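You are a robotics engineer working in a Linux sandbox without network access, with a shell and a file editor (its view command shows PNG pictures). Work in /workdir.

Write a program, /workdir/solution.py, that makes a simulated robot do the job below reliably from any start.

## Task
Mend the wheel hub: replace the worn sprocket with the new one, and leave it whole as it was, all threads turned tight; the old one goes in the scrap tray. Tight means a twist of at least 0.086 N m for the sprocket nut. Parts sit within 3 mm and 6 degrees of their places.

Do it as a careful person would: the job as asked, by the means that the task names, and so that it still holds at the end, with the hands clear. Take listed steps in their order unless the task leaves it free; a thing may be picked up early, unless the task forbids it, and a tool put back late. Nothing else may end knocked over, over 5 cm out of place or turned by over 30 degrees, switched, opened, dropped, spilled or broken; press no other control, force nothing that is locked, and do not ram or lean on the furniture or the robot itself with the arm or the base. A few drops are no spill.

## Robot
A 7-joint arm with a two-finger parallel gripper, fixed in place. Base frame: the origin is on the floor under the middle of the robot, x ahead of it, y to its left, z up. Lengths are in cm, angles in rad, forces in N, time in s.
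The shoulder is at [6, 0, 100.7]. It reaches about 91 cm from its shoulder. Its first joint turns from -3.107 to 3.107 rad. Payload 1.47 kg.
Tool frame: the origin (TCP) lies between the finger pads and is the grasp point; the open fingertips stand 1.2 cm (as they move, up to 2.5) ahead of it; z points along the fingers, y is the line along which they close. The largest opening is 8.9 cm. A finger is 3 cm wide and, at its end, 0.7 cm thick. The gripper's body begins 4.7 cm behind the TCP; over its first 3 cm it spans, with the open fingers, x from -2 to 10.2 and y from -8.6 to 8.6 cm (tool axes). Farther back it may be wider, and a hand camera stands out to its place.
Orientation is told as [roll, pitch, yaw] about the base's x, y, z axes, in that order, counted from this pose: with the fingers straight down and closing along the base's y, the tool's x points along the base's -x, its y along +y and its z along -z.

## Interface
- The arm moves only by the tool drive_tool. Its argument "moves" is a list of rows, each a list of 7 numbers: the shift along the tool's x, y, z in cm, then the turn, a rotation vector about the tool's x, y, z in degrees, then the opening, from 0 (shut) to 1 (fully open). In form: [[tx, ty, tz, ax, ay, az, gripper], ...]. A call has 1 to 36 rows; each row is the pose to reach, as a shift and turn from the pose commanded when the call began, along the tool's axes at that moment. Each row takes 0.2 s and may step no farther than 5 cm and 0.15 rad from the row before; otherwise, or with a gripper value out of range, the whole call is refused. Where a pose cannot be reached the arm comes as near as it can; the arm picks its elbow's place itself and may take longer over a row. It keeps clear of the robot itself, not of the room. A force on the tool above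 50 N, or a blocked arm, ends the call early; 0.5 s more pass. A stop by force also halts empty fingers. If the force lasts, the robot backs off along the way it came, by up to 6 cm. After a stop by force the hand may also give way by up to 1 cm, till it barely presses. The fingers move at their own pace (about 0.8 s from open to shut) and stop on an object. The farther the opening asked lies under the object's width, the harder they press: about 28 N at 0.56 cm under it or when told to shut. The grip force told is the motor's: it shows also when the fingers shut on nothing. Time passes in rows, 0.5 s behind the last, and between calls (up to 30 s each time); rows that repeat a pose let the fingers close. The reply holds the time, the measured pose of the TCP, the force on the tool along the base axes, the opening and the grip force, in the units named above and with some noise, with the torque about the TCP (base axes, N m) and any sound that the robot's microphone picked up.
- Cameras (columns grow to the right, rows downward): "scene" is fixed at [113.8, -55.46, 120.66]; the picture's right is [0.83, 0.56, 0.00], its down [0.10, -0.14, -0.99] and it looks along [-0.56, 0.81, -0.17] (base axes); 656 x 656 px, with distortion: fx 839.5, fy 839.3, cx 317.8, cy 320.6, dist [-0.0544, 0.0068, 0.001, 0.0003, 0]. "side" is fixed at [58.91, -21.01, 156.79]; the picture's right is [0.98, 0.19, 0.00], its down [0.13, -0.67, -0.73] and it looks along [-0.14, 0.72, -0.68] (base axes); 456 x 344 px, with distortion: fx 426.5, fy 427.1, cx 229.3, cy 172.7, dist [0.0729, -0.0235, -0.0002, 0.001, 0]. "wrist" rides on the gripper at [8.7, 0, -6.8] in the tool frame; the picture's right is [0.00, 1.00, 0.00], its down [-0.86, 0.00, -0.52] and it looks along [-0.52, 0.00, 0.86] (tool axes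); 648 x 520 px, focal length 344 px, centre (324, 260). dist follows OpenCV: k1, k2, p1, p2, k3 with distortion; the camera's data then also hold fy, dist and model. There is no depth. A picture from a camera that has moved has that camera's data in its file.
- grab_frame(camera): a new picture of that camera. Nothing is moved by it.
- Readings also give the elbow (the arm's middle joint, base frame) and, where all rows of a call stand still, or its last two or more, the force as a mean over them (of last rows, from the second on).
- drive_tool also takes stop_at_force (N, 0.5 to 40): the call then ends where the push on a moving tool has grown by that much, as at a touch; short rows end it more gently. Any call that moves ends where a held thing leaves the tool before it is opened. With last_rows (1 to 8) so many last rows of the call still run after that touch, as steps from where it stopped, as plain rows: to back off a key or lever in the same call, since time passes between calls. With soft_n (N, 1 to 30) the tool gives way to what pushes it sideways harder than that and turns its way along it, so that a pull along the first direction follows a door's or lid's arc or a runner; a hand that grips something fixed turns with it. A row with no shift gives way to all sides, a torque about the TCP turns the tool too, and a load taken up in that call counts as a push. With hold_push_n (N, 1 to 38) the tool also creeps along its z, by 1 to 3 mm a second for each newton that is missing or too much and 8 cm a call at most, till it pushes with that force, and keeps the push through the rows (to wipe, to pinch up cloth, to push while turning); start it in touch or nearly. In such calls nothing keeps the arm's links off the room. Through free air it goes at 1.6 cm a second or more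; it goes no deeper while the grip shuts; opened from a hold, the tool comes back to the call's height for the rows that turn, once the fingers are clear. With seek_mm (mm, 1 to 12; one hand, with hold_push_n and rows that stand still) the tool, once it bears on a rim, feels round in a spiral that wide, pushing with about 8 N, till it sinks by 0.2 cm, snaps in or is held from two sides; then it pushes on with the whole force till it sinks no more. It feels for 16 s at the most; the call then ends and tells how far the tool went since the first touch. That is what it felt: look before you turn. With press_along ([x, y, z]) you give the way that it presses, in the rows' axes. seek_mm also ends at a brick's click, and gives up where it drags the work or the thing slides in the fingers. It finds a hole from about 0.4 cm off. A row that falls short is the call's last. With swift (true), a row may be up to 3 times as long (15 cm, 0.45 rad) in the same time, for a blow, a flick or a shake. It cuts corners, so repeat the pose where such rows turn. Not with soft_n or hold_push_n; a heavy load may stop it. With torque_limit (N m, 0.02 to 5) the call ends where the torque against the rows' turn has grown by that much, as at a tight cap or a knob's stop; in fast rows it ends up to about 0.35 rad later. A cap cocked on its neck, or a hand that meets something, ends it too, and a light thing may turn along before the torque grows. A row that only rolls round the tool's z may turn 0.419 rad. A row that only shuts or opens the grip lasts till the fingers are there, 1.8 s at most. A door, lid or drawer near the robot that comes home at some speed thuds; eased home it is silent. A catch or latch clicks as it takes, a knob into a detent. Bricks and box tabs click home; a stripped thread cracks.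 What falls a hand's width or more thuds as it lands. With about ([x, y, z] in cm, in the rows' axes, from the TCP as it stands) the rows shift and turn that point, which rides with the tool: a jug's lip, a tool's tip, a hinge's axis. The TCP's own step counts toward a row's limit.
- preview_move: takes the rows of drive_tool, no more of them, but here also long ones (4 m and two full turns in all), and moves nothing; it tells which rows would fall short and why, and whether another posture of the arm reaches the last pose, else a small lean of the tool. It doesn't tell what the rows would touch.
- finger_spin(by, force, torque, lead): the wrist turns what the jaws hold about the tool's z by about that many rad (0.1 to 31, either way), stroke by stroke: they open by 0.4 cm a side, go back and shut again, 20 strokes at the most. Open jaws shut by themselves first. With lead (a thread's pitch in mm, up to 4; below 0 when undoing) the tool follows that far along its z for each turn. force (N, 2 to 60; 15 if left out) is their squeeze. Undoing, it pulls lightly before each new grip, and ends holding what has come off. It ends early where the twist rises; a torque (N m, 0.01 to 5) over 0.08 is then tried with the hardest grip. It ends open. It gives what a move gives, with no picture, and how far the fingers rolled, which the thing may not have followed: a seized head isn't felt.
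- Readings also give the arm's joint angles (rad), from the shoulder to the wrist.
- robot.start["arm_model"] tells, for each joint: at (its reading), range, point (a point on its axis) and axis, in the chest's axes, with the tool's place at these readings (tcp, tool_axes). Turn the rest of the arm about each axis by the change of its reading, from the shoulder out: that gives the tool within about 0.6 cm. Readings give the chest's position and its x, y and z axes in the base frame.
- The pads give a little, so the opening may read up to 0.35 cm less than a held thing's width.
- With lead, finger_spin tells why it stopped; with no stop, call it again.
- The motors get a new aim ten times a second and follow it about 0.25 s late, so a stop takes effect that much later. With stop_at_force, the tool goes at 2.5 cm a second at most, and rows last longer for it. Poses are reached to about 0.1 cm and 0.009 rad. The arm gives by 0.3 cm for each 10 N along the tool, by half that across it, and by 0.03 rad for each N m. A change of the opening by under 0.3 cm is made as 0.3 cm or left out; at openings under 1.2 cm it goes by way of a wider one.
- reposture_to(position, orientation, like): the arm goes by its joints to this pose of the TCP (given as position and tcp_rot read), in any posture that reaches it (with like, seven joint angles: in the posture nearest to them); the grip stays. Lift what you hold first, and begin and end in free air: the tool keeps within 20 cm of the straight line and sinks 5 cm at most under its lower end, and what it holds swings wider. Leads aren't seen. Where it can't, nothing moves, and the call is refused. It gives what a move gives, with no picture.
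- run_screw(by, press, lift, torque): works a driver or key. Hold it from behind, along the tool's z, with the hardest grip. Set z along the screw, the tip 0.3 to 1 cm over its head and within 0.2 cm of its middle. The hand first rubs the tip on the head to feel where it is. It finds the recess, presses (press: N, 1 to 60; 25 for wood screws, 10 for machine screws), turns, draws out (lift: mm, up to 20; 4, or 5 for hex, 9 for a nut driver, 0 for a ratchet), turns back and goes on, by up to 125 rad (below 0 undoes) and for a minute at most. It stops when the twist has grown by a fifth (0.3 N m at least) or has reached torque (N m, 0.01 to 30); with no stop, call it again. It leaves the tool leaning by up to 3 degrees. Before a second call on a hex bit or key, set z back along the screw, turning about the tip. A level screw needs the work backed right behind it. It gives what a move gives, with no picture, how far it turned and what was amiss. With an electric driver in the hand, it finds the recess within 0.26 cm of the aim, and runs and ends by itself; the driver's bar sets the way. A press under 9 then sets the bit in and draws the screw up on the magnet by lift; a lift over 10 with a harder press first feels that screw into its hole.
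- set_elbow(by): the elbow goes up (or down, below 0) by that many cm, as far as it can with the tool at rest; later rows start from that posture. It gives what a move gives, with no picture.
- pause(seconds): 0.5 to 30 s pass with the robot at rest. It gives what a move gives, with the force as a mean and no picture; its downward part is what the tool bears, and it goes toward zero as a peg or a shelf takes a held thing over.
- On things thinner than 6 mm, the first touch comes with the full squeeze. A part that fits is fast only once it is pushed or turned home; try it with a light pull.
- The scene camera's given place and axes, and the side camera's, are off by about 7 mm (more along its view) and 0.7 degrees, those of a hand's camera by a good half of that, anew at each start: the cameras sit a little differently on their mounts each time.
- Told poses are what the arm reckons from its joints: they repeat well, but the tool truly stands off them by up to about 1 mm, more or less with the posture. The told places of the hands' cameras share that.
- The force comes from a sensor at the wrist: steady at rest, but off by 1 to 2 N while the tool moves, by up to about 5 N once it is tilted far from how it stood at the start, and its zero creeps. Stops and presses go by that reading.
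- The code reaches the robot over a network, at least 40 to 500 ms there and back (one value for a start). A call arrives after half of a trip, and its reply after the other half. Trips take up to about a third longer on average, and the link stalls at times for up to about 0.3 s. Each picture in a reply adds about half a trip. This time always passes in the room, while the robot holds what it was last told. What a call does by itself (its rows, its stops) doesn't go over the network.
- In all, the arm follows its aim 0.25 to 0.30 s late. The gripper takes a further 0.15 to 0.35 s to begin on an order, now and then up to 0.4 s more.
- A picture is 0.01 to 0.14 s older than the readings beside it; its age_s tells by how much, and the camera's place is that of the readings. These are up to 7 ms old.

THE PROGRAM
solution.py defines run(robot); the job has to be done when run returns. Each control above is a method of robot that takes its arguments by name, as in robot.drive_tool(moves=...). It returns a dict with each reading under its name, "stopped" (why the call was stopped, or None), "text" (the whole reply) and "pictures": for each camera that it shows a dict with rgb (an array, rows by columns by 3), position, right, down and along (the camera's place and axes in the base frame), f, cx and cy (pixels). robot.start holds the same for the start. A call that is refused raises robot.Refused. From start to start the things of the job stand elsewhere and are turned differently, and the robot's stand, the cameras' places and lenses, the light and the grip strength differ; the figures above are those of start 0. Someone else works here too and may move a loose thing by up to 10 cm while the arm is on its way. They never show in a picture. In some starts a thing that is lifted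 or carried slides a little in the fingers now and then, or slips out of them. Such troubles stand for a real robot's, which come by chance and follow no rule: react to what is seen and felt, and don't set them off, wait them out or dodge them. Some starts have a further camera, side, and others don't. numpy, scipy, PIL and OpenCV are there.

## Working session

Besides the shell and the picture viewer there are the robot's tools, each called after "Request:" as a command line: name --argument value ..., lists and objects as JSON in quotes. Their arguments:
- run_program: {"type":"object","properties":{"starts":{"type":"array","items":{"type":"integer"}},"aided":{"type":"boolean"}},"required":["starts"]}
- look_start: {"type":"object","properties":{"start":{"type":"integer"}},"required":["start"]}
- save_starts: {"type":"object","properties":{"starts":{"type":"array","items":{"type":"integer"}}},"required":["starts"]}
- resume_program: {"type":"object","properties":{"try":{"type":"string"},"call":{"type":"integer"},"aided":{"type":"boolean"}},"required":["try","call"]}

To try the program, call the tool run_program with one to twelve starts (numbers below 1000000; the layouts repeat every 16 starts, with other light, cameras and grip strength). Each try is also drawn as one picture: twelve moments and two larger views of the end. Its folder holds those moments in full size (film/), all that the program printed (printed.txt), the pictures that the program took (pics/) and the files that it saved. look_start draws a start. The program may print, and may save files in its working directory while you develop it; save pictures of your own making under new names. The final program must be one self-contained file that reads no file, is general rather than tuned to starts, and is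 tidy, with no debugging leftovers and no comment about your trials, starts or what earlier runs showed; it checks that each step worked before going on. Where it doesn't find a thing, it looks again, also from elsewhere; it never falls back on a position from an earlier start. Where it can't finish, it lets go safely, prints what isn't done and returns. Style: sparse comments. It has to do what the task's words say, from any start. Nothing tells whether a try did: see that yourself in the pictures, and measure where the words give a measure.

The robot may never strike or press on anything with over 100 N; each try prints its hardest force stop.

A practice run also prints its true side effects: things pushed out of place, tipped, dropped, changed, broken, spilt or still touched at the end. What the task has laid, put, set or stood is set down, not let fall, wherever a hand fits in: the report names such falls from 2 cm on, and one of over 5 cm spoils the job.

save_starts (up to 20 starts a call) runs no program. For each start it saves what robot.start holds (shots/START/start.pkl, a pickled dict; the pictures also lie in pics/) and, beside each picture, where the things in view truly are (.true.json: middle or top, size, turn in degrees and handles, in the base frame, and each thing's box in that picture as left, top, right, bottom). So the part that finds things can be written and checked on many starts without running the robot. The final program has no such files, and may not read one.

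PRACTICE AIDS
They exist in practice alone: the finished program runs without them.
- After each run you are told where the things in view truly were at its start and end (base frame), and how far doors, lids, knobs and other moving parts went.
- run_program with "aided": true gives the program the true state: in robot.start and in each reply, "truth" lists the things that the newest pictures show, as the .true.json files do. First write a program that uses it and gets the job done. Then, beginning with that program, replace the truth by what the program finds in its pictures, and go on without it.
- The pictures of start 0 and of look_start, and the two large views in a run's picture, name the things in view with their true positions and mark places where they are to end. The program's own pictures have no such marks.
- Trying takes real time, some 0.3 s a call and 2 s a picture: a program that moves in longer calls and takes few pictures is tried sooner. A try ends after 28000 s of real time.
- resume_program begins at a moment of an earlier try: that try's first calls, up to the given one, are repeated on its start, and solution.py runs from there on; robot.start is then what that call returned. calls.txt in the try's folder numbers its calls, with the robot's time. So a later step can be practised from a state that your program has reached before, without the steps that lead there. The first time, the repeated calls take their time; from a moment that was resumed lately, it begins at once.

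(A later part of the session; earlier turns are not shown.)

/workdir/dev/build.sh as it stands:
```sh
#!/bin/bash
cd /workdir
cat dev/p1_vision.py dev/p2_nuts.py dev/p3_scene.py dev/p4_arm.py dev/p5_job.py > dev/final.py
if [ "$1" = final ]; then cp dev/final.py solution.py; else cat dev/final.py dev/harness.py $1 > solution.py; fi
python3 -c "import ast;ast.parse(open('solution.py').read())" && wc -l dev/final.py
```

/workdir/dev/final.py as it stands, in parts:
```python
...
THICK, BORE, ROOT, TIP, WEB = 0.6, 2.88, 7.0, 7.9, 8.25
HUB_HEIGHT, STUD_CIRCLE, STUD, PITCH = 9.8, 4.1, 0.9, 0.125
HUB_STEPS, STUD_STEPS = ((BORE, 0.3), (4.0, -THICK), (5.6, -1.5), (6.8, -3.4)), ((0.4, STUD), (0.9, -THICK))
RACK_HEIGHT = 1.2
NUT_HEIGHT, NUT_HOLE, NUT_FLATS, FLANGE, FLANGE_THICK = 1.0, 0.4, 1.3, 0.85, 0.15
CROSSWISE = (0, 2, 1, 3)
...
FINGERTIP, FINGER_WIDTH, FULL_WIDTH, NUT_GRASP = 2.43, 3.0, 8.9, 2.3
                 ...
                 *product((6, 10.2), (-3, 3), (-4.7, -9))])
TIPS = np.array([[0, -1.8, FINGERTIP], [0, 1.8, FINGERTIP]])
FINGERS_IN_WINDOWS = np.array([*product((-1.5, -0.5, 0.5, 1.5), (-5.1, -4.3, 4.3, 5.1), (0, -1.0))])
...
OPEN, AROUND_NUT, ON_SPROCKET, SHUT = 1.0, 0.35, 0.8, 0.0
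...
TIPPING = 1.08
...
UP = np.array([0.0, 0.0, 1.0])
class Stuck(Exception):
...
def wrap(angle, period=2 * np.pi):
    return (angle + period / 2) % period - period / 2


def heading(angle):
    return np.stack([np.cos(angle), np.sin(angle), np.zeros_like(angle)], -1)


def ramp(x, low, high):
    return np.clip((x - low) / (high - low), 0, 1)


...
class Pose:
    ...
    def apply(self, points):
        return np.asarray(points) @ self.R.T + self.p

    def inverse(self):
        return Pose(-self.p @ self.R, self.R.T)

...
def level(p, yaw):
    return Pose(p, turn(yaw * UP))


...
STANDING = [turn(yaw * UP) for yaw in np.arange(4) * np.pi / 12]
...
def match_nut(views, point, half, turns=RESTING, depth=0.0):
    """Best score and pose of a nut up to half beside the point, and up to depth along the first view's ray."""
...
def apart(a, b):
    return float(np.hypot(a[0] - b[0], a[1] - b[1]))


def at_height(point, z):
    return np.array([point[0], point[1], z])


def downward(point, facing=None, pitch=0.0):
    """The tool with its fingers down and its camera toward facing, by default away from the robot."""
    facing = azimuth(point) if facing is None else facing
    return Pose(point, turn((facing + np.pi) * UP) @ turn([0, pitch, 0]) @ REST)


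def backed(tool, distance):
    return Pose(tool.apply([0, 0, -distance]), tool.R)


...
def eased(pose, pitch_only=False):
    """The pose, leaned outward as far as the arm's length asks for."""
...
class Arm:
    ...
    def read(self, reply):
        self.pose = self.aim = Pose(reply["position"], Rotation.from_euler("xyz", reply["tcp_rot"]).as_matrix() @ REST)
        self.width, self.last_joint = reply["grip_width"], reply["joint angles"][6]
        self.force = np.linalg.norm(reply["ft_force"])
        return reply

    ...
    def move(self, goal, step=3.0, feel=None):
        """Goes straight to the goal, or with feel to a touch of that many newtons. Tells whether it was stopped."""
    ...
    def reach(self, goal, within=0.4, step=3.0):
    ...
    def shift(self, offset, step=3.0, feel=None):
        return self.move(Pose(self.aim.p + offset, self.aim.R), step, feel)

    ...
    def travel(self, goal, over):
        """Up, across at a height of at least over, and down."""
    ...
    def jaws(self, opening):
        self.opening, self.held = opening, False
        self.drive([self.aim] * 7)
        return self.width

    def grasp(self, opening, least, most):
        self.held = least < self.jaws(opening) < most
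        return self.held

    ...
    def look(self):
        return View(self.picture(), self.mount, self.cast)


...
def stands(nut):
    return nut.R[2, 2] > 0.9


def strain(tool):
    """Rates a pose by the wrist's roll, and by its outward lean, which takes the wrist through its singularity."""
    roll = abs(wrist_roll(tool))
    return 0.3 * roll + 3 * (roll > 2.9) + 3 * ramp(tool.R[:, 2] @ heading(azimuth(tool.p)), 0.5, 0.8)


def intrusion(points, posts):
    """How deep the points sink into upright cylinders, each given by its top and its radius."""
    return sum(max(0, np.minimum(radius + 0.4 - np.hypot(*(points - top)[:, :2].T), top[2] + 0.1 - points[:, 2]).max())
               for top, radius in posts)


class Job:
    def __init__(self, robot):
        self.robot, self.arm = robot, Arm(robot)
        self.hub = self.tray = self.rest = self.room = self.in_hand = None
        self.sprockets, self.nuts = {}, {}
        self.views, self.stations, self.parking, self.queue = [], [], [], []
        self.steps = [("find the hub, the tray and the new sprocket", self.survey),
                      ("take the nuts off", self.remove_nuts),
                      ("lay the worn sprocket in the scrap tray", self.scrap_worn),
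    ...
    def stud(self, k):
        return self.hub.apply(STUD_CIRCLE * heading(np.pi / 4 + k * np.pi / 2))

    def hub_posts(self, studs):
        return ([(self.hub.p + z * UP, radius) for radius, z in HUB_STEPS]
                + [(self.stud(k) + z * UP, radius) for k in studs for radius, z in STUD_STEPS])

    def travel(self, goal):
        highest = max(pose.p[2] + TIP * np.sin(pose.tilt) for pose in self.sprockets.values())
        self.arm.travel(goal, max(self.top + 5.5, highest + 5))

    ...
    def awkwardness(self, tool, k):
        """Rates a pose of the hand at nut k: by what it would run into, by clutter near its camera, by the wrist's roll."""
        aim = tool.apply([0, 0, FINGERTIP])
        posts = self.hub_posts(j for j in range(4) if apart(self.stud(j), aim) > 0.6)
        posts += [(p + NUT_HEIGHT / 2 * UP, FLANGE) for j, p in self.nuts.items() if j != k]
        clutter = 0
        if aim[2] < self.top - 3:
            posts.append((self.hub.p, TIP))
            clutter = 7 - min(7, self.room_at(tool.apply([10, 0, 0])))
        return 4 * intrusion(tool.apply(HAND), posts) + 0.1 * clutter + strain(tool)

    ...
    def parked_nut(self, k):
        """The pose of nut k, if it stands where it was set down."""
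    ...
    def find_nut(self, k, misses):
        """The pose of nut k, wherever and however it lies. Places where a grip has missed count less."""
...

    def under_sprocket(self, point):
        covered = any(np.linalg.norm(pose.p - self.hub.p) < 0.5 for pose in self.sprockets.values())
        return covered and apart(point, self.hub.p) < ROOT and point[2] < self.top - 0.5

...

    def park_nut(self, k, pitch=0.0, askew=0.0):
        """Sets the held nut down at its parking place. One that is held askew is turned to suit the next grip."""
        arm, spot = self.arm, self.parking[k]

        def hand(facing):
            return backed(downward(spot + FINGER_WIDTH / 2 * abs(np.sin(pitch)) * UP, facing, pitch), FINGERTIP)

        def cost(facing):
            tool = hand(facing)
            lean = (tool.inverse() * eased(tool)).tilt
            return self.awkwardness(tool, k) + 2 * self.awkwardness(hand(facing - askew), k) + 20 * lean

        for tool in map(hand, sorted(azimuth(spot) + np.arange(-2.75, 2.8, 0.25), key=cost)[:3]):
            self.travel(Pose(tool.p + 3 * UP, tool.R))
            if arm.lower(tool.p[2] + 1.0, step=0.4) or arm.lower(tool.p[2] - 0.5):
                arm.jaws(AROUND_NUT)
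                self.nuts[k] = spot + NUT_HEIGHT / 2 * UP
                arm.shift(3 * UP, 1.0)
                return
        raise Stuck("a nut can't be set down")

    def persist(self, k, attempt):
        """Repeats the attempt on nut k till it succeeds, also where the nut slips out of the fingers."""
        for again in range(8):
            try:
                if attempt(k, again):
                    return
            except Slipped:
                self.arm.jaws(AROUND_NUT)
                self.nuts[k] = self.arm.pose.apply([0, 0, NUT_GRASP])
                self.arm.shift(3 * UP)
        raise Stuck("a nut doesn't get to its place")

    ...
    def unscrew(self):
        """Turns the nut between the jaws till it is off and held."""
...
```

View /tmp/m.png

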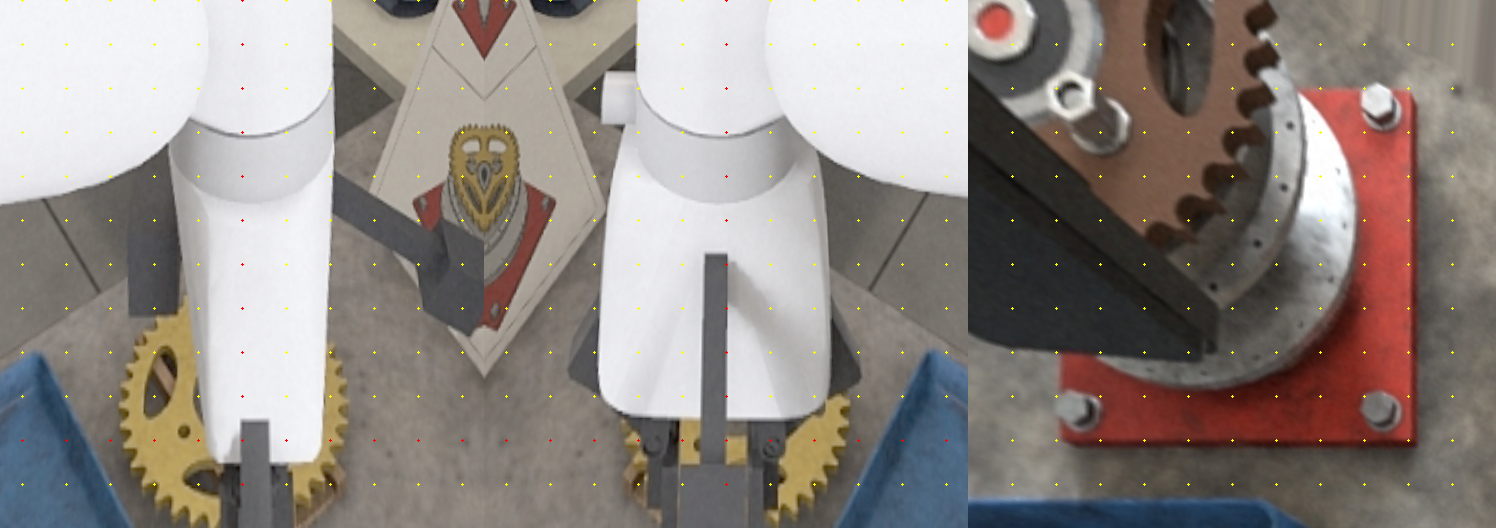

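```bash
cd /workdir && python3 - <<'E'
def sub(path, pairs):
    s=open(path).read()
    for a,b in pairs:
        assert s.count(a)==1,(path,a)
        s=s.replace(a,b)
    open(path,'w').write(s)
sub('dev/p1_vision.py',[
("RACK_HEIGHT = 1.2\n","""OVERHANGS = ((6.85, -3.4, 3.55), (6.0, -6.95, 2.05))
PLATE_SIZE, PLATE_THICK, BOLT_CIRCLE, BOLT_RADIUS, BOLT_HEIGHT, FOOT = 16.1, 0.8, 9.5, 0.9, 0.7, 10.2
RACK_HEIGHT = 1.2
"""),
("TIPS = np.array(","""HAND_EDGES = np.array([*product((-1.55, -0.5, 0.5, 1.55), (-2.2, -1.5, -0.7, 0.7, 1.5, 2.2), np.arange(FINGERTIP, -4.7, -0.3)),
                       *product([-2.4], np.arange(-6, 7), np.arange(-4.7, -9, -0.3))])
TIPS = np.array("""),
])
s=open('dev/p5_job.py').read()
old_intr=s[s.index("def intrusion("):s.index("class Job:")]
old_grip=s[s.index("    def under_sprocket("):s.index("    def park_nut(")]
sub('dev/p5_job.py',[
(old_intr,'''def post(top, radius, height=2 * HUB_HEIGHT):
    return [*top, radius, height]


def intrusion(points, posts, margin=0.4):
    """How deep the points sink into upright cylinders."""
    x, y, top, radius, height = np.transpose(posts)[..., None]
    sideways = radius + margin - np.hypot(points[:, 0] - x, points[:, 1] - y)
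    upward = height / 2 + 0.1 - np.abs(points[:, 2] - top + height / 2)
    return np.maximum(np.minimum(sideways, upward).max(1), 0).sum()


def repeats(tool, misses):
    return sum(ramp(np.linalg.norm(tool.apply(TIPS) - miss.apply(TIPS), axis=1).mean(), 1.2, 0) for miss in misses)


'''),
('''        return ([(self.hub.p + z * UP, radius) for radius, z in HUB_STEPS]
                + [(self.stud(k) + z * UP, radius) for k in studs for radius, z in STUD_STEPS])
''','''        return ([post(self.hub.p + z * UP, radius) for radius, z in HUB_STEPS]
                + [post(self.stud(k) + z * UP, radius) for k in studs for radius, z in STUD_STEPS])

    def plate_posts(self):
        """The hub's square base plate, made up of discs, and its bolts."""
        middle = at_height(self.hub.p, self.bench + PLATE_THICK)
        posts = [post(middle, PLATE_SIZE / 2)]
        for corner in heading(self.hub.yaw + np.pi / 4 + np.arange(4) * np.pi / 2):
            posts += [post(middle + side * np.sqrt(2) * corner, PLATE_SIZE / 2 - side) for side in (3, 5, 6.5)]
            posts.append(post(middle + BOLT_CIRCLE * corner + BOLT_HEIGHT * UP, BOLT_RADIUS))
        return posts

    def covered(self):
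        return any(np.linalg.norm(pose.p - self.hub.p) < 0.5 for pose in self.sprockets.values())

    def at_foot(self, point):
        return apart(point, self.hub.p) < FOOT and point[2] < self.top - 5
'''),
("        posts += [(p + NUT_HEIGHT / 2 * UP, FLANGE) for j, p","        posts += [post(p + NUT_HEIGHT / 2 * UP, FLANGE) for j, p"),
("            posts.append((self.hub.p, TIP))\n","            posts += [post(self.hub.p, TIP), *self.plate_posts()]\n"),
(old_grip,'''    def free_grips(self, k, nut, base, axis):
        """A nut that doesn't stand is taken by its flange near the fingers' corner, so that pitching the hand tips it up."""
        lying = lies(nut)
        offsets = (0, 0.45, 0.95) if stands(nut) else (0.45,) if lying else (0.95,)
        for n, pitch, offset in product(range(6), (0, -0.15, -0.3), offsets):
            facing = axis + n * np.pi / 3
            R = eased(downward(nut.p + 4 * UP, facing, pitch)).R
            rise = max(0.1 + FINGER_WIDTH / 2 * abs(R[2, 0]) + 2 * abs(R[2, 1]), 0.35 * stands(nut))
            tool = backed(Pose(base + offset * heading(facing) + rise * UP, R), FINGERTIP)
            tips = not stands(nut) and (n == 0 or not lying)
            cost = self.awkwardness(tool, k) + 3 * rise + 2 * tool.tilt + 2 * offset
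            cost += (1.5 + 2 * abs(np.sin(facing - axis))) * (lying and not tips)
            yield cost, tool, TIPPING if tips else np.arcsin(R[2, 0])

    def foot_grips(self, base):
        """Grips by the fingers' inner corners that pass all that overhangs the hub's foot."""
        base = at_height(base, self.bench + PLATE_THICK * (base[2] > self.bench + PLATE_THICK / 2))
        outward = np.arctan2(*(base - self.hub.p)[1::-1])
        rims = [post(self.hub.p + z * UP, radius, height) for radius, z, height in OVERHANGS]
        sprocket = [post(self.hub.p, TIP * self.covered(), THICK + 0.2)]
        floor = [post(at_height(base, self.bench), FOOT), *self.plate_posts()]
        for angle, pitch in product(np.arange(-0.45, 0.5, 0.15), np.arange(0, -0.45, -0.1)):
            R = eased(downward(base + 4 * UP, outward + angle, pitch)).R
            for offset, rise in product((0.5, 0.8, 1.05, 1.25, 1.4), (0.15, 0.35, 0.55, 0.75)):
                tool = Pose(base + rise * UP - R @ [-offset, 0, FINGERTIP], R)
                edges = tool.apply(HAND_EDGES)
                if not intrusion(edges, sprocket, 0.3):
                    rubs = 20 * intrusion(edges, rims + floor, 0.05) + 2 * intrusion(edges, rims, 0.3)
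                    yield rubs + 3 * rise + 2 * offset ** 2 + tool.tilt + strain(tool), tool, 0.0

    def best_grip(self, k, nut, misses):
        """A pose for the hand at the nut, unlike those that have missed; the pitch to set it down at; how askew it is held."""
        axis = np.arctan2(nut.R[1, 2], nut.R[0, 2]) if lies(nut) else nut.yaw
        base = nut.p - (0.75 if lies(nut) else NUT_HEIGHT / 2) * UP
        grips = self.foot_grips(base) if self.at_foot(base) else self.free_grips(k, nut, base, axis)
        cost, tool, pitch = min(((cost + 2 * repeats(tool, misses), tool, pitch) for cost, tool, pitch in grips),
                                key=merit, default=(np.inf, None, 0))
        in_window = apart(nut.p, self.hub.p) < ROOT and self.top - 5 < nut.p[2] < self.top - 0.5
        if self.covered() and (in_window or self.at_foot(base) and cost > 9):
            raise Stuck("a nut lies under the sprocket")
        return tool, pitch, wrap(tool.yaw - axis) * (lies(nut) and pitch != TIPPING)

    def leave_foot(self):
        """Draws the fingers out from under what overhangs the hub's foot, if they are there."""
        for _ in range(4):
            tips = self.arm.pose.apply([0, 0, FINGERTIP])
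            if self.at_foot(tips):
                self.arm.shift(0.4 * UP, 0.2, feel=5)
                self.arm.shift(at_height(tips - self.hub.p, 0) * ((FOOT + 0.4) / apart(tips, self.hub.p) - 1), 0.2, feel=5)

    def let_be(self):
        self.arm.jaws(AROUND_NUT)
        self.leave_foot()
        self.arm.move(backed(self.arm.aim, 5), 1.0)

    def grip_nut(self, nut, tool):
        """Tells where the nut sits in the hand, or None where the fingers have got nothing."""
        arm, hemmed = self.arm, self.at_foot(nut.p)
        arm.opening = AROUND_NUT
        self.travel(backed(tool, 10 if hemmed or tool.tilt > 0.05 else 4))
        if hemmed:
            arm.reach(backed(tool, 10), 0.06)
        elif arm.move(backed(tool, 2), 0.5, feel=4):
            return None
        else:
            score, seen = match_nut([arm.look()], nut.p, 0.8, [nut.R])
            if score > 0.36:
                tool, nut = Pose(tool.p + seen.p - nut.p, tool.R), seen
            elif stands(nut):
                return None
            arm.reach(backed(tool, 1.8), 0.08)
        arm.move(tool, 0.3 if hemmed else 0.2, feel=3)
        if arm.pose.p[2] < tool.p[2] + 0.4 and arm.grasp(SHUT, 0.85, 2.0):
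            return arm.pose.inverse().apply(nut.p)
        return None

    def take_nut(self, k):
        """Takes up nut k upright and square in the fingers, if need be by way of its parking place.
        Tells where it sits in the hand."""
        arm, misses = self.arm, []
        for _ in range(16):
            arm.opening = OPEN
            nut = self.parked_nut(k) or self.find_nut(k, misses)
            self.nuts[k] = nut.p
            tool, pitch, askew = self.best_grip(k, nut, misses)
            misses.append(tool)
            in_hand = self.grip_nut(nut, tool)
            if in_hand is None:
                self.let_be()
                continue
            square = stands(nut) and arm.width < 1.45 and tool.tilt < 0.03 and abs(in_hand[0]) < 0.2
            if square:
                score, seen = match_nut([arm.look()], nut.p, 0.6, STANDING)
                in_hand = arm.pose.inverse().apply(seen.p) if score > 0.4 else in_hand
            self.leave_foot()
            if arm.move(backed(arm.aim, 1.2), 0.2, feel=10):
                if not stands(nut) or all(apart(nut.p, self.stud(j)) > 0.4 for j in range(4)):
                    self.let_be()
                    continue
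                self.unscrew()
            elif square:
                return in_hand
            arm.move(backed(arm.aim, 8))
            self.park_nut(k, pitch, askew)
            misses = []
        raise Stuck("a nut can't be picked up")

'''),
('''                self.arm.jaws(AROUND_NUT)
                self.nuts[k] = self.arm.pose.apply([0, 0, NUT_GRASP])
                self.arm.shift(3 * UP)
''','''                self.nuts[k] = self.arm.pose.apply([0, 0, NUT_GRASP])
                self.let_be()
'''),
('''def strain(tool):''','''def lies(nut):
    return abs(nut.R[2, 2]) < 0.9


def strain(tool):'''),
])
E
dev/build.sh; cat > dev/t_foot.py <<'E'
import time
exec(open('/workdir/dev/final.py').read())
class R: start=dict(position=[0,0,0],tcp_rot=[0,0,0],grip_width=0,ft_force=[0,0,0]); 
R.start['joint angles']=[0]*7
j=Job(R); j.hub=level([54.8,25.8,89.8],np.pi/4); j.room=np.full((161,161),9.)
for cov in (1,0):
    j.sprockets={'worn':j.hub} if cov else {}
    for r,z in ((6.65,0.8),(6.9,0.8),(7.2,0.8),(7.8,0.8),(8.8,0),(9.8,0)):
        row=[]
        for a in (0,12,24,36,45):
            if z==0 and r*np.cos(np.radians(a))<8.7: zz=0.8
            else: zz=z
            t0=time.time()
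            b=at_height(j.hub.p+r*heading(np.radians(a-45)),80+zz)
            c,tool,_=min(j.foot_grips(b),key=merit,default=(99,None,0))
            if tool is None: row.append('none'); continue
            q=tool.inverse().apply(b)
            row.append(f"c{c:4.1f} p{tool.tilt:.1f} x{q[0]:5.2f} h{q[2]-2.43:.2f} a{np.degrees(wrap(tool.yaw-np.radians(a-45))):3.0f}")
        print(cov,r,' | '.join(row))
print(time.time()-t0)
E
python3 dev/t_foot.py
```

```text
1320 dev/final.py
1 6.65 c 4.6 p0.4 x-0.91 h0.32 a  0 | c 6.4 p0.4 x-1.19 h0.51 a -9 | c 9.9 p0.4 x-0.96 h0.69 a -9 | c37.5 p0.4 x-0.96 h0.69 a -9 | c30.5 p0.4 x-0.96 h0.69 a  0
1 6.9 c 4.0 p0.4 x-0.91 h0.32 a  0 | c 4.4 p0.4 x-0.91 h0.32 a -9 | c 7.2 p0.4 x-0.76 h0.69 a -9 | c32.7 p0.4 x-0.76 h0.69 a -9 | c24.7 p0.4 x-0.76 h0.69 a  0
1 7.2 c 2.1 p0.4 x-0.44 h0.14 a  0 | c 3.2 p0.4 x-0.66 h0.32 a -9 | c 4.6 p0.4 x-0.51 h0.69 a -9 | c21.0 p0.3 x-1.03 h0.72 a -9 | c15.4 p0.3 x-1.18 h0.72 a  0
1 7.8 c 1.5 p0.3 x-0.46 h0.14 a  9 | c 1.5 p0.3 x-0.46 h0.14 a  0 | c 2.8 p0.4 x-0.29 h0.51 a -9 | c10.8 p0.4 x-0.76 h0.69 a-26 | c 8.7 p0.3 x-0.58 h0.72 a  0
1 8.8 c 3.2 p0.2 x-0.35 h0.74 a  9 | c 1.4 p0.2 x-0.47 h0.15 a  9 | c 1.4 p0.2 x-0.47 h0.15 a -0 | c 4.3 p0.3 x-0.28 h0.72 a-26 | c 5.8 p0.2 x-0.43 h0.34 a  0
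1 9.8 c 1.9 p0.1 x-0.47 h0.35 a 17 | c 1.9 p0.1 x-0.47 h0.35 a  0 | c 3.2 p0.2 x-0.35 h0.74 a -0 | c 2.7 p0.3 x-0.34 h0.53 a-26 | c 3.9 p0.1 x-0.43 h0.75 a 17
0 6.65 c 4.6 p0.4 x-0.91 h0.32 a  0 | c 6.4 p0.4 x-1.19 h0.51 a -9 | c 7.6 p0.3 x-1.18 h0.72 a -9 | c15.8 p0.0 x-1.40 h0.75 a  0 | c13.3 p0.2 x-1.25 h0.74 a  0
0 6.9 c 4.0 p0.4 x-0.91 h0.32 a  0 | c 4.4 p0.4 x-0.91 h0.32 a -9 | c 5.7 p0.1 x-1.37 h0.35 a -0 | c10.3 p0.0 x-1.40 h0.75 a  0 | c 9.6 p0.1 x-1.35 h0.55 a  0
0 7.2 c 2.1 p0.4 x-0.44 h0.14 a  0 | c 3.2 p0.4 x-0.66 h0.32 a -9 | c 4.0 p0.1 x-1.02 h0.35 a  0 | c 7.0 p0.0 x-1.25 h0.75 a  0 | c 5.9 p0.0 x-1.25 h0.15 a  0
0 7.8 c 1.5 p0.2 x-0.47 h0.15 a  0 | c 1.4 p0.2 x-0.47 h0.15 a  0 | c 2.1 p0.2 x-0.43 h0.34 a -0 | c 4.8 p0.0 x-0.80 h0.75 a -0 | c 4.8 p0.0 x-0.80 h0.75 a  0
0 8.8 c 2.5 p0.0 x-0.80 h0.15 a  0 | c 1.1 p0.0 x-0.50 h0.15 a 17 | c 1.1 p0.0 x-0.50 h0.15 a 17 | c 3.8 p0.0 x-0.50 h0.75 a 17 | c 3.8 p0.0 x-0.50 h0.75 a 17
0 9.8 c 1.2 p0.0 x-0.50 h0.15 a 17 | c 1.2 p0.0 x-0.50 h0.15 a  0 | c 2.1 p0.0 x-0.80 h0.15 a-26 | c 2.7 p0.3 x-0.34 h0.53 a-26 | c 3.8 p0.0 x-0.50 h0.75 a 26
0.22487926483154297
```

```bash
cd /workdir && ls dev runs && cat dev/build.sh && cat dev/p1_vision.py
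```

```text
dev:
base.py
brief.sh
build.sh
final.py
final_022.py
final_023.py
final_old.py
harness.py
lib.py
mont.py
n2.py
nutset.py
p1_vision.py
p2_nuts.py
p3_scene.py
p4_arm.py
p5_job.py
pics.py
rect.py
shots.py
show.sh
t_bench.py
t_cal.py
t_cal2.py
t_cal3.py
t_find.py
t_foot.py
t_hand.py
t_nut.py
t_nut2.py
t_scene.py
t_shape.py
t_side.py
t_tilt.py
t_x.py
x_drop.py
x_far.py
x_map.py
x_rec.py
x_rec2.py
x_sdrop.py
x_side.py
x_tip311.py
x_twist.py
x_window.py

runs:
002_start14
003_start14
004_start14
005_start14
006_start16
006_start17
006_start19
006_start20
006_start24
006_start31
007_start14
008_start14
011_start14
012_start200
012_start201
012_start202
012_start203
013_start204
013_start205
013_start206
013_start207
014_start208
014_start209
014_start210
014_start211
015_start212
015_start213
015_start214
015_start215
016_start216
016_start217
016_start218
016_start219
016_start220
016_start221
016_start222
016_start223
017_start224
017_start225
017_start226
017_start227
018_start228
018_start229
018_start230
018_start231
019_start232
019_start233
019_start234
019_start235
020_start236
020_start237
021_start240
021_start244
021_start248
021_start252
022_start300
022_start301
022_start302
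022_start303
022_start304
022_start305
022_start306
022_start307
023_start308
023_start309
023_start310
023_start311
023_start312
023_start313
023_start314
023_start315
023_start316
023_start317
023_start318
023_start319
024_start310
024_start311
024_start313
024_start316
025_start311
026_start312
026_start313
027_start318
027_start321
027_start322
027_start325
027_start327
027_start328
027_start329
027_start335
028_start311
#!/bin/bash
cd /workdir
cat dev/p1_vision.py dev/p2_nuts.py dev/p3_scene.py dev/p4_arm.py dev/p5_job.py > dev/final.py
if [ "$1" = final ]; then cp dev/final.py solution.py; else cat dev/final.py dev/harness.py $1 > solution.py; fi
python3 -c "import ast;ast.parse(open('solution.py').read())" && wc -l dev/final.py
"""Replace the worn sprocket on a wheel hub: nuts off, sprockets swapped, nuts on and tight."""
from functools import cached_property
from itertools import combinations, product

import cv2
import numpy as np
from scipy.optimize import least_squares
from scipy.spatial.transform import Rotation

# Part sizes in cm. A sprocket's frame lies in the middle of its top face, its windows on the axes.
THICK, BORE, ROOT, TIP, WEB = 0.6, 2.88, 7.0, 7.9, 8.25
HUB_HEIGHT, STUD_CIRCLE, STUD, PITCH = 9.8, 4.1, 0.9, 0.125
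HUB_STEPS, STUD_STEPS = ((BORE, 0.3), (4.0, -THICK), (5.6, -1.5), (6.8, -3.4)), ((0.4, STUD), (0.9, -THICK))
OVERHANGS = ((6.85, -3.4, 3.55), (6.0, -6.95, 2.05))
PLATE_SIZE, PLATE_THICK, BOLT_CIRCLE, BOLT_RADIUS, BOLT_HEIGHT, FOOT = 16.1, 0.8, 9.5, 0.9, 0.7, 10.2
RACK_HEIGHT = 1.2
NUT_HEIGHT, NUT_HOLE, NUT_FLATS, FLANGE, FLANGE_THICK = 1.0, 0.4, 1.3, 0.85, 0.15
CROSSWISE = (0, 2, 1, 3)
TRAY_SIZE, TRAY_RIM, TRAY_FLOOR = 20.0, 3.0, 0.4

# The hand: shut fingertips stand FINGERTIP ahead of the TCP, which is NUT_GRASP above a held nut's middle.
FINGERTIP, FINGER_WIDTH, FULL_WIDTH, NUT_GRASP = 2.43, 3.0, 8.9, 2.3
HAND = np.array([*product((-1.5, -0.5, 0.5, 1.5), (-2.2, -1.5, 1.5, 2.2), (2.3, 0)),
                 *product((-2, 2), (-6, 0, 6), (-4.7, -8)),
                 *product((-4, 4), (-5, 0, 5), (-9, -14, -20)),
                 *product((6, 10.2), (-3, 3), (-4.7, -9))])
HAND_EDGES = np.array([*product((-1.55, -0.5, 0.5, 1.55), (-2.2, -1.5, -0.7, 0.7, 1.5, 2.2), np.arange(FINGERTIP, -4.7, -0.3)),
                       *product([-2.4], np.arange(-6, 7), np.arange(-4.7, -9, -0.3))])
TIPS = np.array([[0, -1.8, FINGERTIP], [0, 1.8, FINGERTIP]])
FINGERS_IN_WINDOWS = np.array([*product((-1.5, -0.5, 0.5, 1.5), (-5.1, -4.3, 4.3, 5.1), (0, -1.0))])
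FINGERS_SHOW = 0.6
OPEN, AROUND_NUT, ON_SPROCKET, SHUT = 1.0, 0.35, 0.8, 0.0
SNUG, TIGHT = 0.11, 0.15
TIPPING = 1.08
SHOULDER, REACH, ARM_LENGTH, WRIST_BACK, WRIST_ASIDE = np.array([6.0, 0.0, 100.7]), 85.0, 63.9, 24.7, 7.6
REST = np.diag([-1.0, 1.0, -1.0])
UP = np.array([0.0, 0.0, 1.0])


class Stuck(Exception):
    pass


class Slipped(Exception):
    pass


def turn(vector):
    return Rotation.from_rotvec(vector).as_matrix()


def wrap(angle, period=2 * np.pi):
    return (angle + period / 2) % period - period / 2


def heading(angle):
    return np.stack([np.cos(angle), np.sin(angle), np.zeros_like(angle)], -1)


def ramp(x, low, high):
    return np.clip((x - low) / (high - low), 0, 1)


def merit(match):
    return match[0]


class Pose:
    def __init__(self, p, R):
        self.p, self.R = np.array(p, float), np.array(R, float)

    def __mul__(self, other):
        return Pose(self.apply(other.p), self.R @ other.R)

    def apply(self, points):
        return np.asarray(points) @ self.R.T + self.p

    def inverse(self):
        return Pose(-self.p @ self.R, self.R.T)

    def nudged(self, step):
        return self * Pose(step[:3], turn(step[3:6]))

    @property
    def yaw(self):
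        return np.arctan2(self.R[1, 0], self.R[0, 0])

    @property
    def tilt(self):
        return np.arccos(min(1.0, abs(self.R[2, 2])))


def level(p, yaw):
    return Pose(p, turn(yaw * UP))


class View:
    """A picture with its camera. Colours are log ratios against the surroundings' cast."""

    def __init__(self, picture, mount=np.zeros(6), cast=None):
        axes = np.array([picture[k] for k in ("right", "down", "along")], float).T
        self.told = Pose(picture["position"], Rotation.from_matrix(axes).as_matrix())
        self.camera = self.told.nudged(mount)
        self.focal = np.array([picture["f"], picture.get("fy", picture["f"])])
        self.centre = np.array([picture["cx"], picture["cy"]]) - 0.5
        self.dist = picture.get("dist", np.zeros(5))
        self.rgb = np.asarray(picture["rgb"], np.float32)
        logs = np.log(cv2.GaussianBlur(self.rgb, (0, 0), 0.7) + 8)
        chroma = logs[..., :2] - logs[..., 1:]
        self.cast = np.median(chroma.reshape(-1, 2), 0) if cast is None else cast
        self.chroma = chroma - self.cast

    @cached_property
    def edges(self):
        """For each pixel the edge's direction as a doubled angle, of length 0 to 1 by its contrast."""
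        logs = cv2.GaussianBlur(np.log(self.rgb + 12), (0, 0), 0.5)
        grey = logs.mean(2, keepdims=True)
        layers = np.dstack([grey, 2 * cv2.GaussianBlur(logs - grey, (0, 0), 0.8)])
        dx, dy = cv2.Sobel(layers, -1, 1, 0) / 8, cv2.Sobel(layers, -1, 0, 1) / 8
        xx, yy, xy = (cv2.GaussianBlur(np.sum(a * b, 2), (0, 0), 0.6) for a, b in ((dx, dx), (dy, dy), (dx, dy)))
        return cv2.GaussianBlur(np.dstack([yy - xx, -2 * xy]) / (xx + yy + 0.03 ** 2)[..., None], (0, 0), 0.8)

    def project(self, points, camera=None):
        q = (camera or self.camera).inverse().apply(points)
        depth = np.maximum(q[..., 2], 1e-3)
        x, y = np.clip(q[..., 0] / depth, -2, 2), np.clip(q[..., 1] / depth, -2, 2)
        k1, k2, p1, p2, k3 = self.dist
        r = np.minimum(x * x + y * y, 1.0)
        gain = 1 + r * (k1 + r * (k2 + r * k3))
        bent = [x * gain + 2 * p1 * x * y + p2 * (r + 2 * x * x), y * gain + p1 * (r + 2 * y * y) + 2 * p2 * x * y]
        return np.stack(bent, -1) * self.focal + self.centre

    def sees(self, uv, margin=0):
        return np.all((uv >= margin) & (uv <= np.array(self.rgb.shape[1::-1]) - 1 - margin), -1)

    def paint(self, name):
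        u, w = self.chroma[..., 0], self.chroma[..., 1]
        if name == "worn":
            return ramp(u, 0.07, 0.15) * ramp(u, 0.6, 0.45) * ramp(w - u, 0.12, 0.02) * ramp(w, -0.06, 0.02)
        if name == "new":
            return ramp(w, 0.14, 0.26) * ramp(w - u, 0.06, 0.16)
        if name == "grey":
            return ramp(np.maximum(u, w), 0.12, 0.05) * ramp(-u - w, 0.45, 0.25)
        return ramp(-u - w, 0.25, 0.45)

    def plan(self, image, frame, half, scale):
        """The image laid onto the frame's xy plane, with the mask of what the camera sees of it."""
        steps = np.arange(-round(half * scale), round(half * scale) + 1) / scale
        x, y = np.meshgrid(steps, steps)
        uv = self.project(frame.apply(np.stack([x, y, 0 * x], -1)))
        return sample(image, uv), self.sees(uv)


def sample(image, uv):
    image, uv = np.asarray(image, np.float32), uv.astype(np.float32)
    return cv2.remap(image, uv[..., 0], uv[..., 1], cv2.INTER_LINEAR, borderMode=cv2.BORDER_REPLICATE)


def correlate(image, kernel):
    return cv2.filter2D(np.asarray(image, np.float32), -1, np.asarray(kernel, np.float32), borderType=cv2.BORDER_CONSTANT)


def peak(score, frame, scale):
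    row, column = np.unravel_index(np.argmax(score), score.shape)
    return frame.apply((np.array([column, row, 0]) - np.array([1, 1, 0]) * (len(score) // 2)) / scale)


def disc_grid(radius, scale):
    steps = np.arange(-int(radius * scale), int(radius * scale) + 1) / scale
    return np.meshgrid(steps, steps)


def window_outline(t):
    radial = 5.29 + np.cos(t) - 0.08 * np.cos(2 * t) + 0.1 * np.cos(3 * t)
    sideways = 2.68 * np.sin(t) + 0.1 * np.sin(2 * t) + 0.19 * np.sin(3 * t)
    return np.stack([radial, sideways, 0 * t], -1)


def sprocket_edges(bare):
    """Points on the rims of the openings, with normals that point into them."""
    t = (np.arange(32) + 0.5) * np.pi / 16
    rim = window_outline(t)
    inward = np.cross(UP, window_outline(t + 1e-3) - rim)
    inward /= np.linalg.norm(inward, axis=1, keepdims=True)
    points, normals = [], []
    for k in range(4):
        quarter = turn(k * np.pi / 2 * UP)
        points.append(rim @ quarter.T)
        normals.append(inward @ quarter.T)
    if bare:
        ring = heading(np.arange(48) * np.pi / 24)
        points.append(BORE * ring)
        normals.append(-ring)
    return np.vstack(points), np.vstack(normals)


def match_sprocket(view, name, frame, half, scale=3.0, turns=12):
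    """Best score and pose of a sprocket that lies in the frame's plane."""
    paint, seen = view.plan(cv2.GaussianBlur(view.paint(name), (0, 0), 1.0), frame, half, scale)
    paint = paint * seen
    x, y = disc_grid(10, scale)
    radius, best = np.hypot(x, y), (-1.0, None)
    for yaw in np.arange(turns) * np.pi / 2 / turns:
        off = wrap(np.arctan2(y, x) - yaw, np.pi / 2)
        window = ((radius * np.cos(off) - 5.2) / 1.05) ** 2 + (radius * np.sin(off) / 2.4) ** 2 < 1
        solid = (radius > BORE) & (radius < ROOT) & ~window
        around = (radius > TIP + 0.2) & (radius < 10)
        kernel = solid / solid.sum() - sum(m / m.sum() for m in (window, radius < BORE - 0.3, around)) / 3
        score = correlate(paint, kernel)
        if score.max() > best[0]:
            best = (float(score.max()), Pose(peak(score, frame, scale), frame.R @ turn(yaw * UP)))
    return best


def spot_sprocket(view, name, point, heights, half, scale=3.0, turns=12):
    return max((match_sprocket(view, name, level([*point[:2], z], 0), half, scale, turns) for z in heights), key=merit)


def locate_sprocket(view, name, point, heights, half):
    """Best score and pose of a sprocket that lies level at one of the heights, or leans on something."""
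    matches = [spot_sprocket(view, name, point, heights, half)]
    if 0.2 < merit(matches[0]) < 0.7:
        eye, ray = view.camera.p, matches[0][1].p - view.camera.p
        leans = [turn(tilt * axis) for tilt, count in ((0.35, 6), (0.7, 12), (1.0, 12))
                 for axis in heading(np.arange(count) * 2 * np.pi / count)]
        for z, R in product(np.arange(min(heights) + 1.4, max(heights), 2), leans):
            matches.append(match_sprocket(view, name, Pose(eye + ray * (z - eye[2]) / ray[2], R), 16))
    return max(matches, key=merit)


def trace_edges(view, pose, bare, reach):
    """Model points on the sprocket's silhouette, and where the picture has them along their normals."""
    points, normals = sprocket_edges(bare)
    eye = pose.inverse().apply(view.camera.p)
    wall_shows = np.sum(normals * (eye - points), 1) > 0
    points = points - THICK * np.outer(wall_shows, UP)
    uv = view.project(pose.apply(points))
    tangent = view.project(pose.apply(points + 0.01 * np.cross(UP, normals))) - uv
    across = tangent[:, ::-1] * [1, -1] / np.linalg.norm(tangent, axis=1, keepdims=True)
    outward = view.project(pose.apply(points + 0.01 * normals)) - uv
    across *= np.sign(np.sum(across * outward, 1))[:, None]
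    pixels = max(2.5, reach * view.focal[0] / np.linalg.norm(eye))
    steps = np.arange(-int(2 * pixels) - 8, int(2 * pixels) + 9) / 2
    lines = uv[:, None] + steps[:, None] * across[:, None]
    chroma = sample(view.chroma, lines)
    own = np.median(sample(view.chroma, view.project(pose.apply(solid_spots()))[None])[0], 0)
    unlike = np.minimum(np.linalg.norm(chroma - own, axis=2) / np.linalg.norm(own), 1.0)
    rise = np.zeros_like(unlike)
    rise[:, 4:-4] = (unlike[:, 8:] + unlike[:, 6:-2] - unlike[:, 2:-6] - unlike[:, :-8]) / 2
    rise[:, np.abs(steps) > pixels] = 0
    rough = np.argmax(rise, 1)
    colours = sample(view.rgb, lines)
    slope = np.zeros_like(unlike)
    slope[:, 1:-1] = np.linalg.norm(colours[:, 2:] - colours[:, :-2], axis=2)
    near = np.abs(np.arange(len(steps)) - rough[:, None]) <= 3
    crest = np.argmax(slope * near, 1)
    weight = slope ** 2 * (np.abs(np.arange(len(steps)) - crest[:, None]) <= 2) + 1e-9
    found = uv + across * (weight @ steps / weight.sum(1))[:, None]
    good = (rise.max(1) > 0.3) & view.sees(uv, 6)
    return points[good], found[good], across[good]


def solid_spots():
    angles = np.arange(24) * np.pi / 12
    return np.vstack([6.65 * heading(angles), 5.6 * heading(np.pi / 4 + np.arange(4) * np.pi / 2)])


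def edge_errors(view, pose, edges, camera=None):
    points, found, across = edges
    return np.sum((view.project(pose.apply(points), camera) - found) * across, 1)


def fit_sprocket(view, pose, bare, reach=0.7, firm=(0, 0, 0, 1, 1, 0)):
    """The pose that fits the edges, and the share of them that agree. firm holds axes near the guess."""
    guess, step, share = pose, np.zeros(6), 0.0
    for span, softness in ((reach, 2.0), (reach * 0.6, 1.0), (0.25, 0.6), (0.12, 0.4)):
        edges = trace_edges(view, pose, bare, span)
        if len(edges[0]) < 20:
            return pose, 0.0
        step = least_squares(lambda s: np.r_[robust(edge_errors(view, guess.nudged(s), edges), softness), s * firm],
                             step, x_scale=[1, 1, 1, 0.1, 0.1, 0.1]).x
        if np.linalg.norm(step[:3]) > 8:
            return guess, 0.0
        pose = guess.nudged(step)
        share = np.sum(np.abs(edge_errors(view, pose, edges)) < 0.8) / len(sprocket_edges(bare)[0])
    return pose, share


def robust(errors, softness):
    return np.sign(errors) * softness * np.sqrt(np.log1p((errors / softness) ** 2))


def calibrate(views, poses):
    """The hand camera's mounting error and the hub's pose, from views of the sprocket on it."""
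    edges = [trace_edges(view, pose, False, 0.12) for view, pose in zip(views, poses)]

    def errors(x, softness):
        hub = poses[0].nudged(x[6:])
        misses = [edge_errors(v, hub, e, v.told.nudged(x[:6])) for v, e in zip(views, edges)]
        return np.r_[robust(np.concatenate(misses), softness), x[:3] * 3, x[3:6] * 150, hub.R[:2, 2] * 1000]

    x = np.zeros(12)
    for softness in (20.0, 2.0, 0.7):
        x = least_squares(errors, x, args=(softness,), x_scale=[1, 1, 1, 0.05, 0.05, 0.05] * 2).x
    return x[:6], poses[0].nudged(x[6:]), float(np.median(np.abs(errors(x, 100.0))))


def camera_offset(pictures, tools):
    """By how much the hand camera's told places stand off the tool's readings, along the base axes."""
    axes = np.vstack([np.c_[tool.R, np.eye(3)] for tool in tools])
    spans = np.concatenate([picture["position"] - tool.p for picture, tool in zip(pictures, tools)])
    return np.linalg.lstsq(axes, spans, rcond=None)[0][3:]
```

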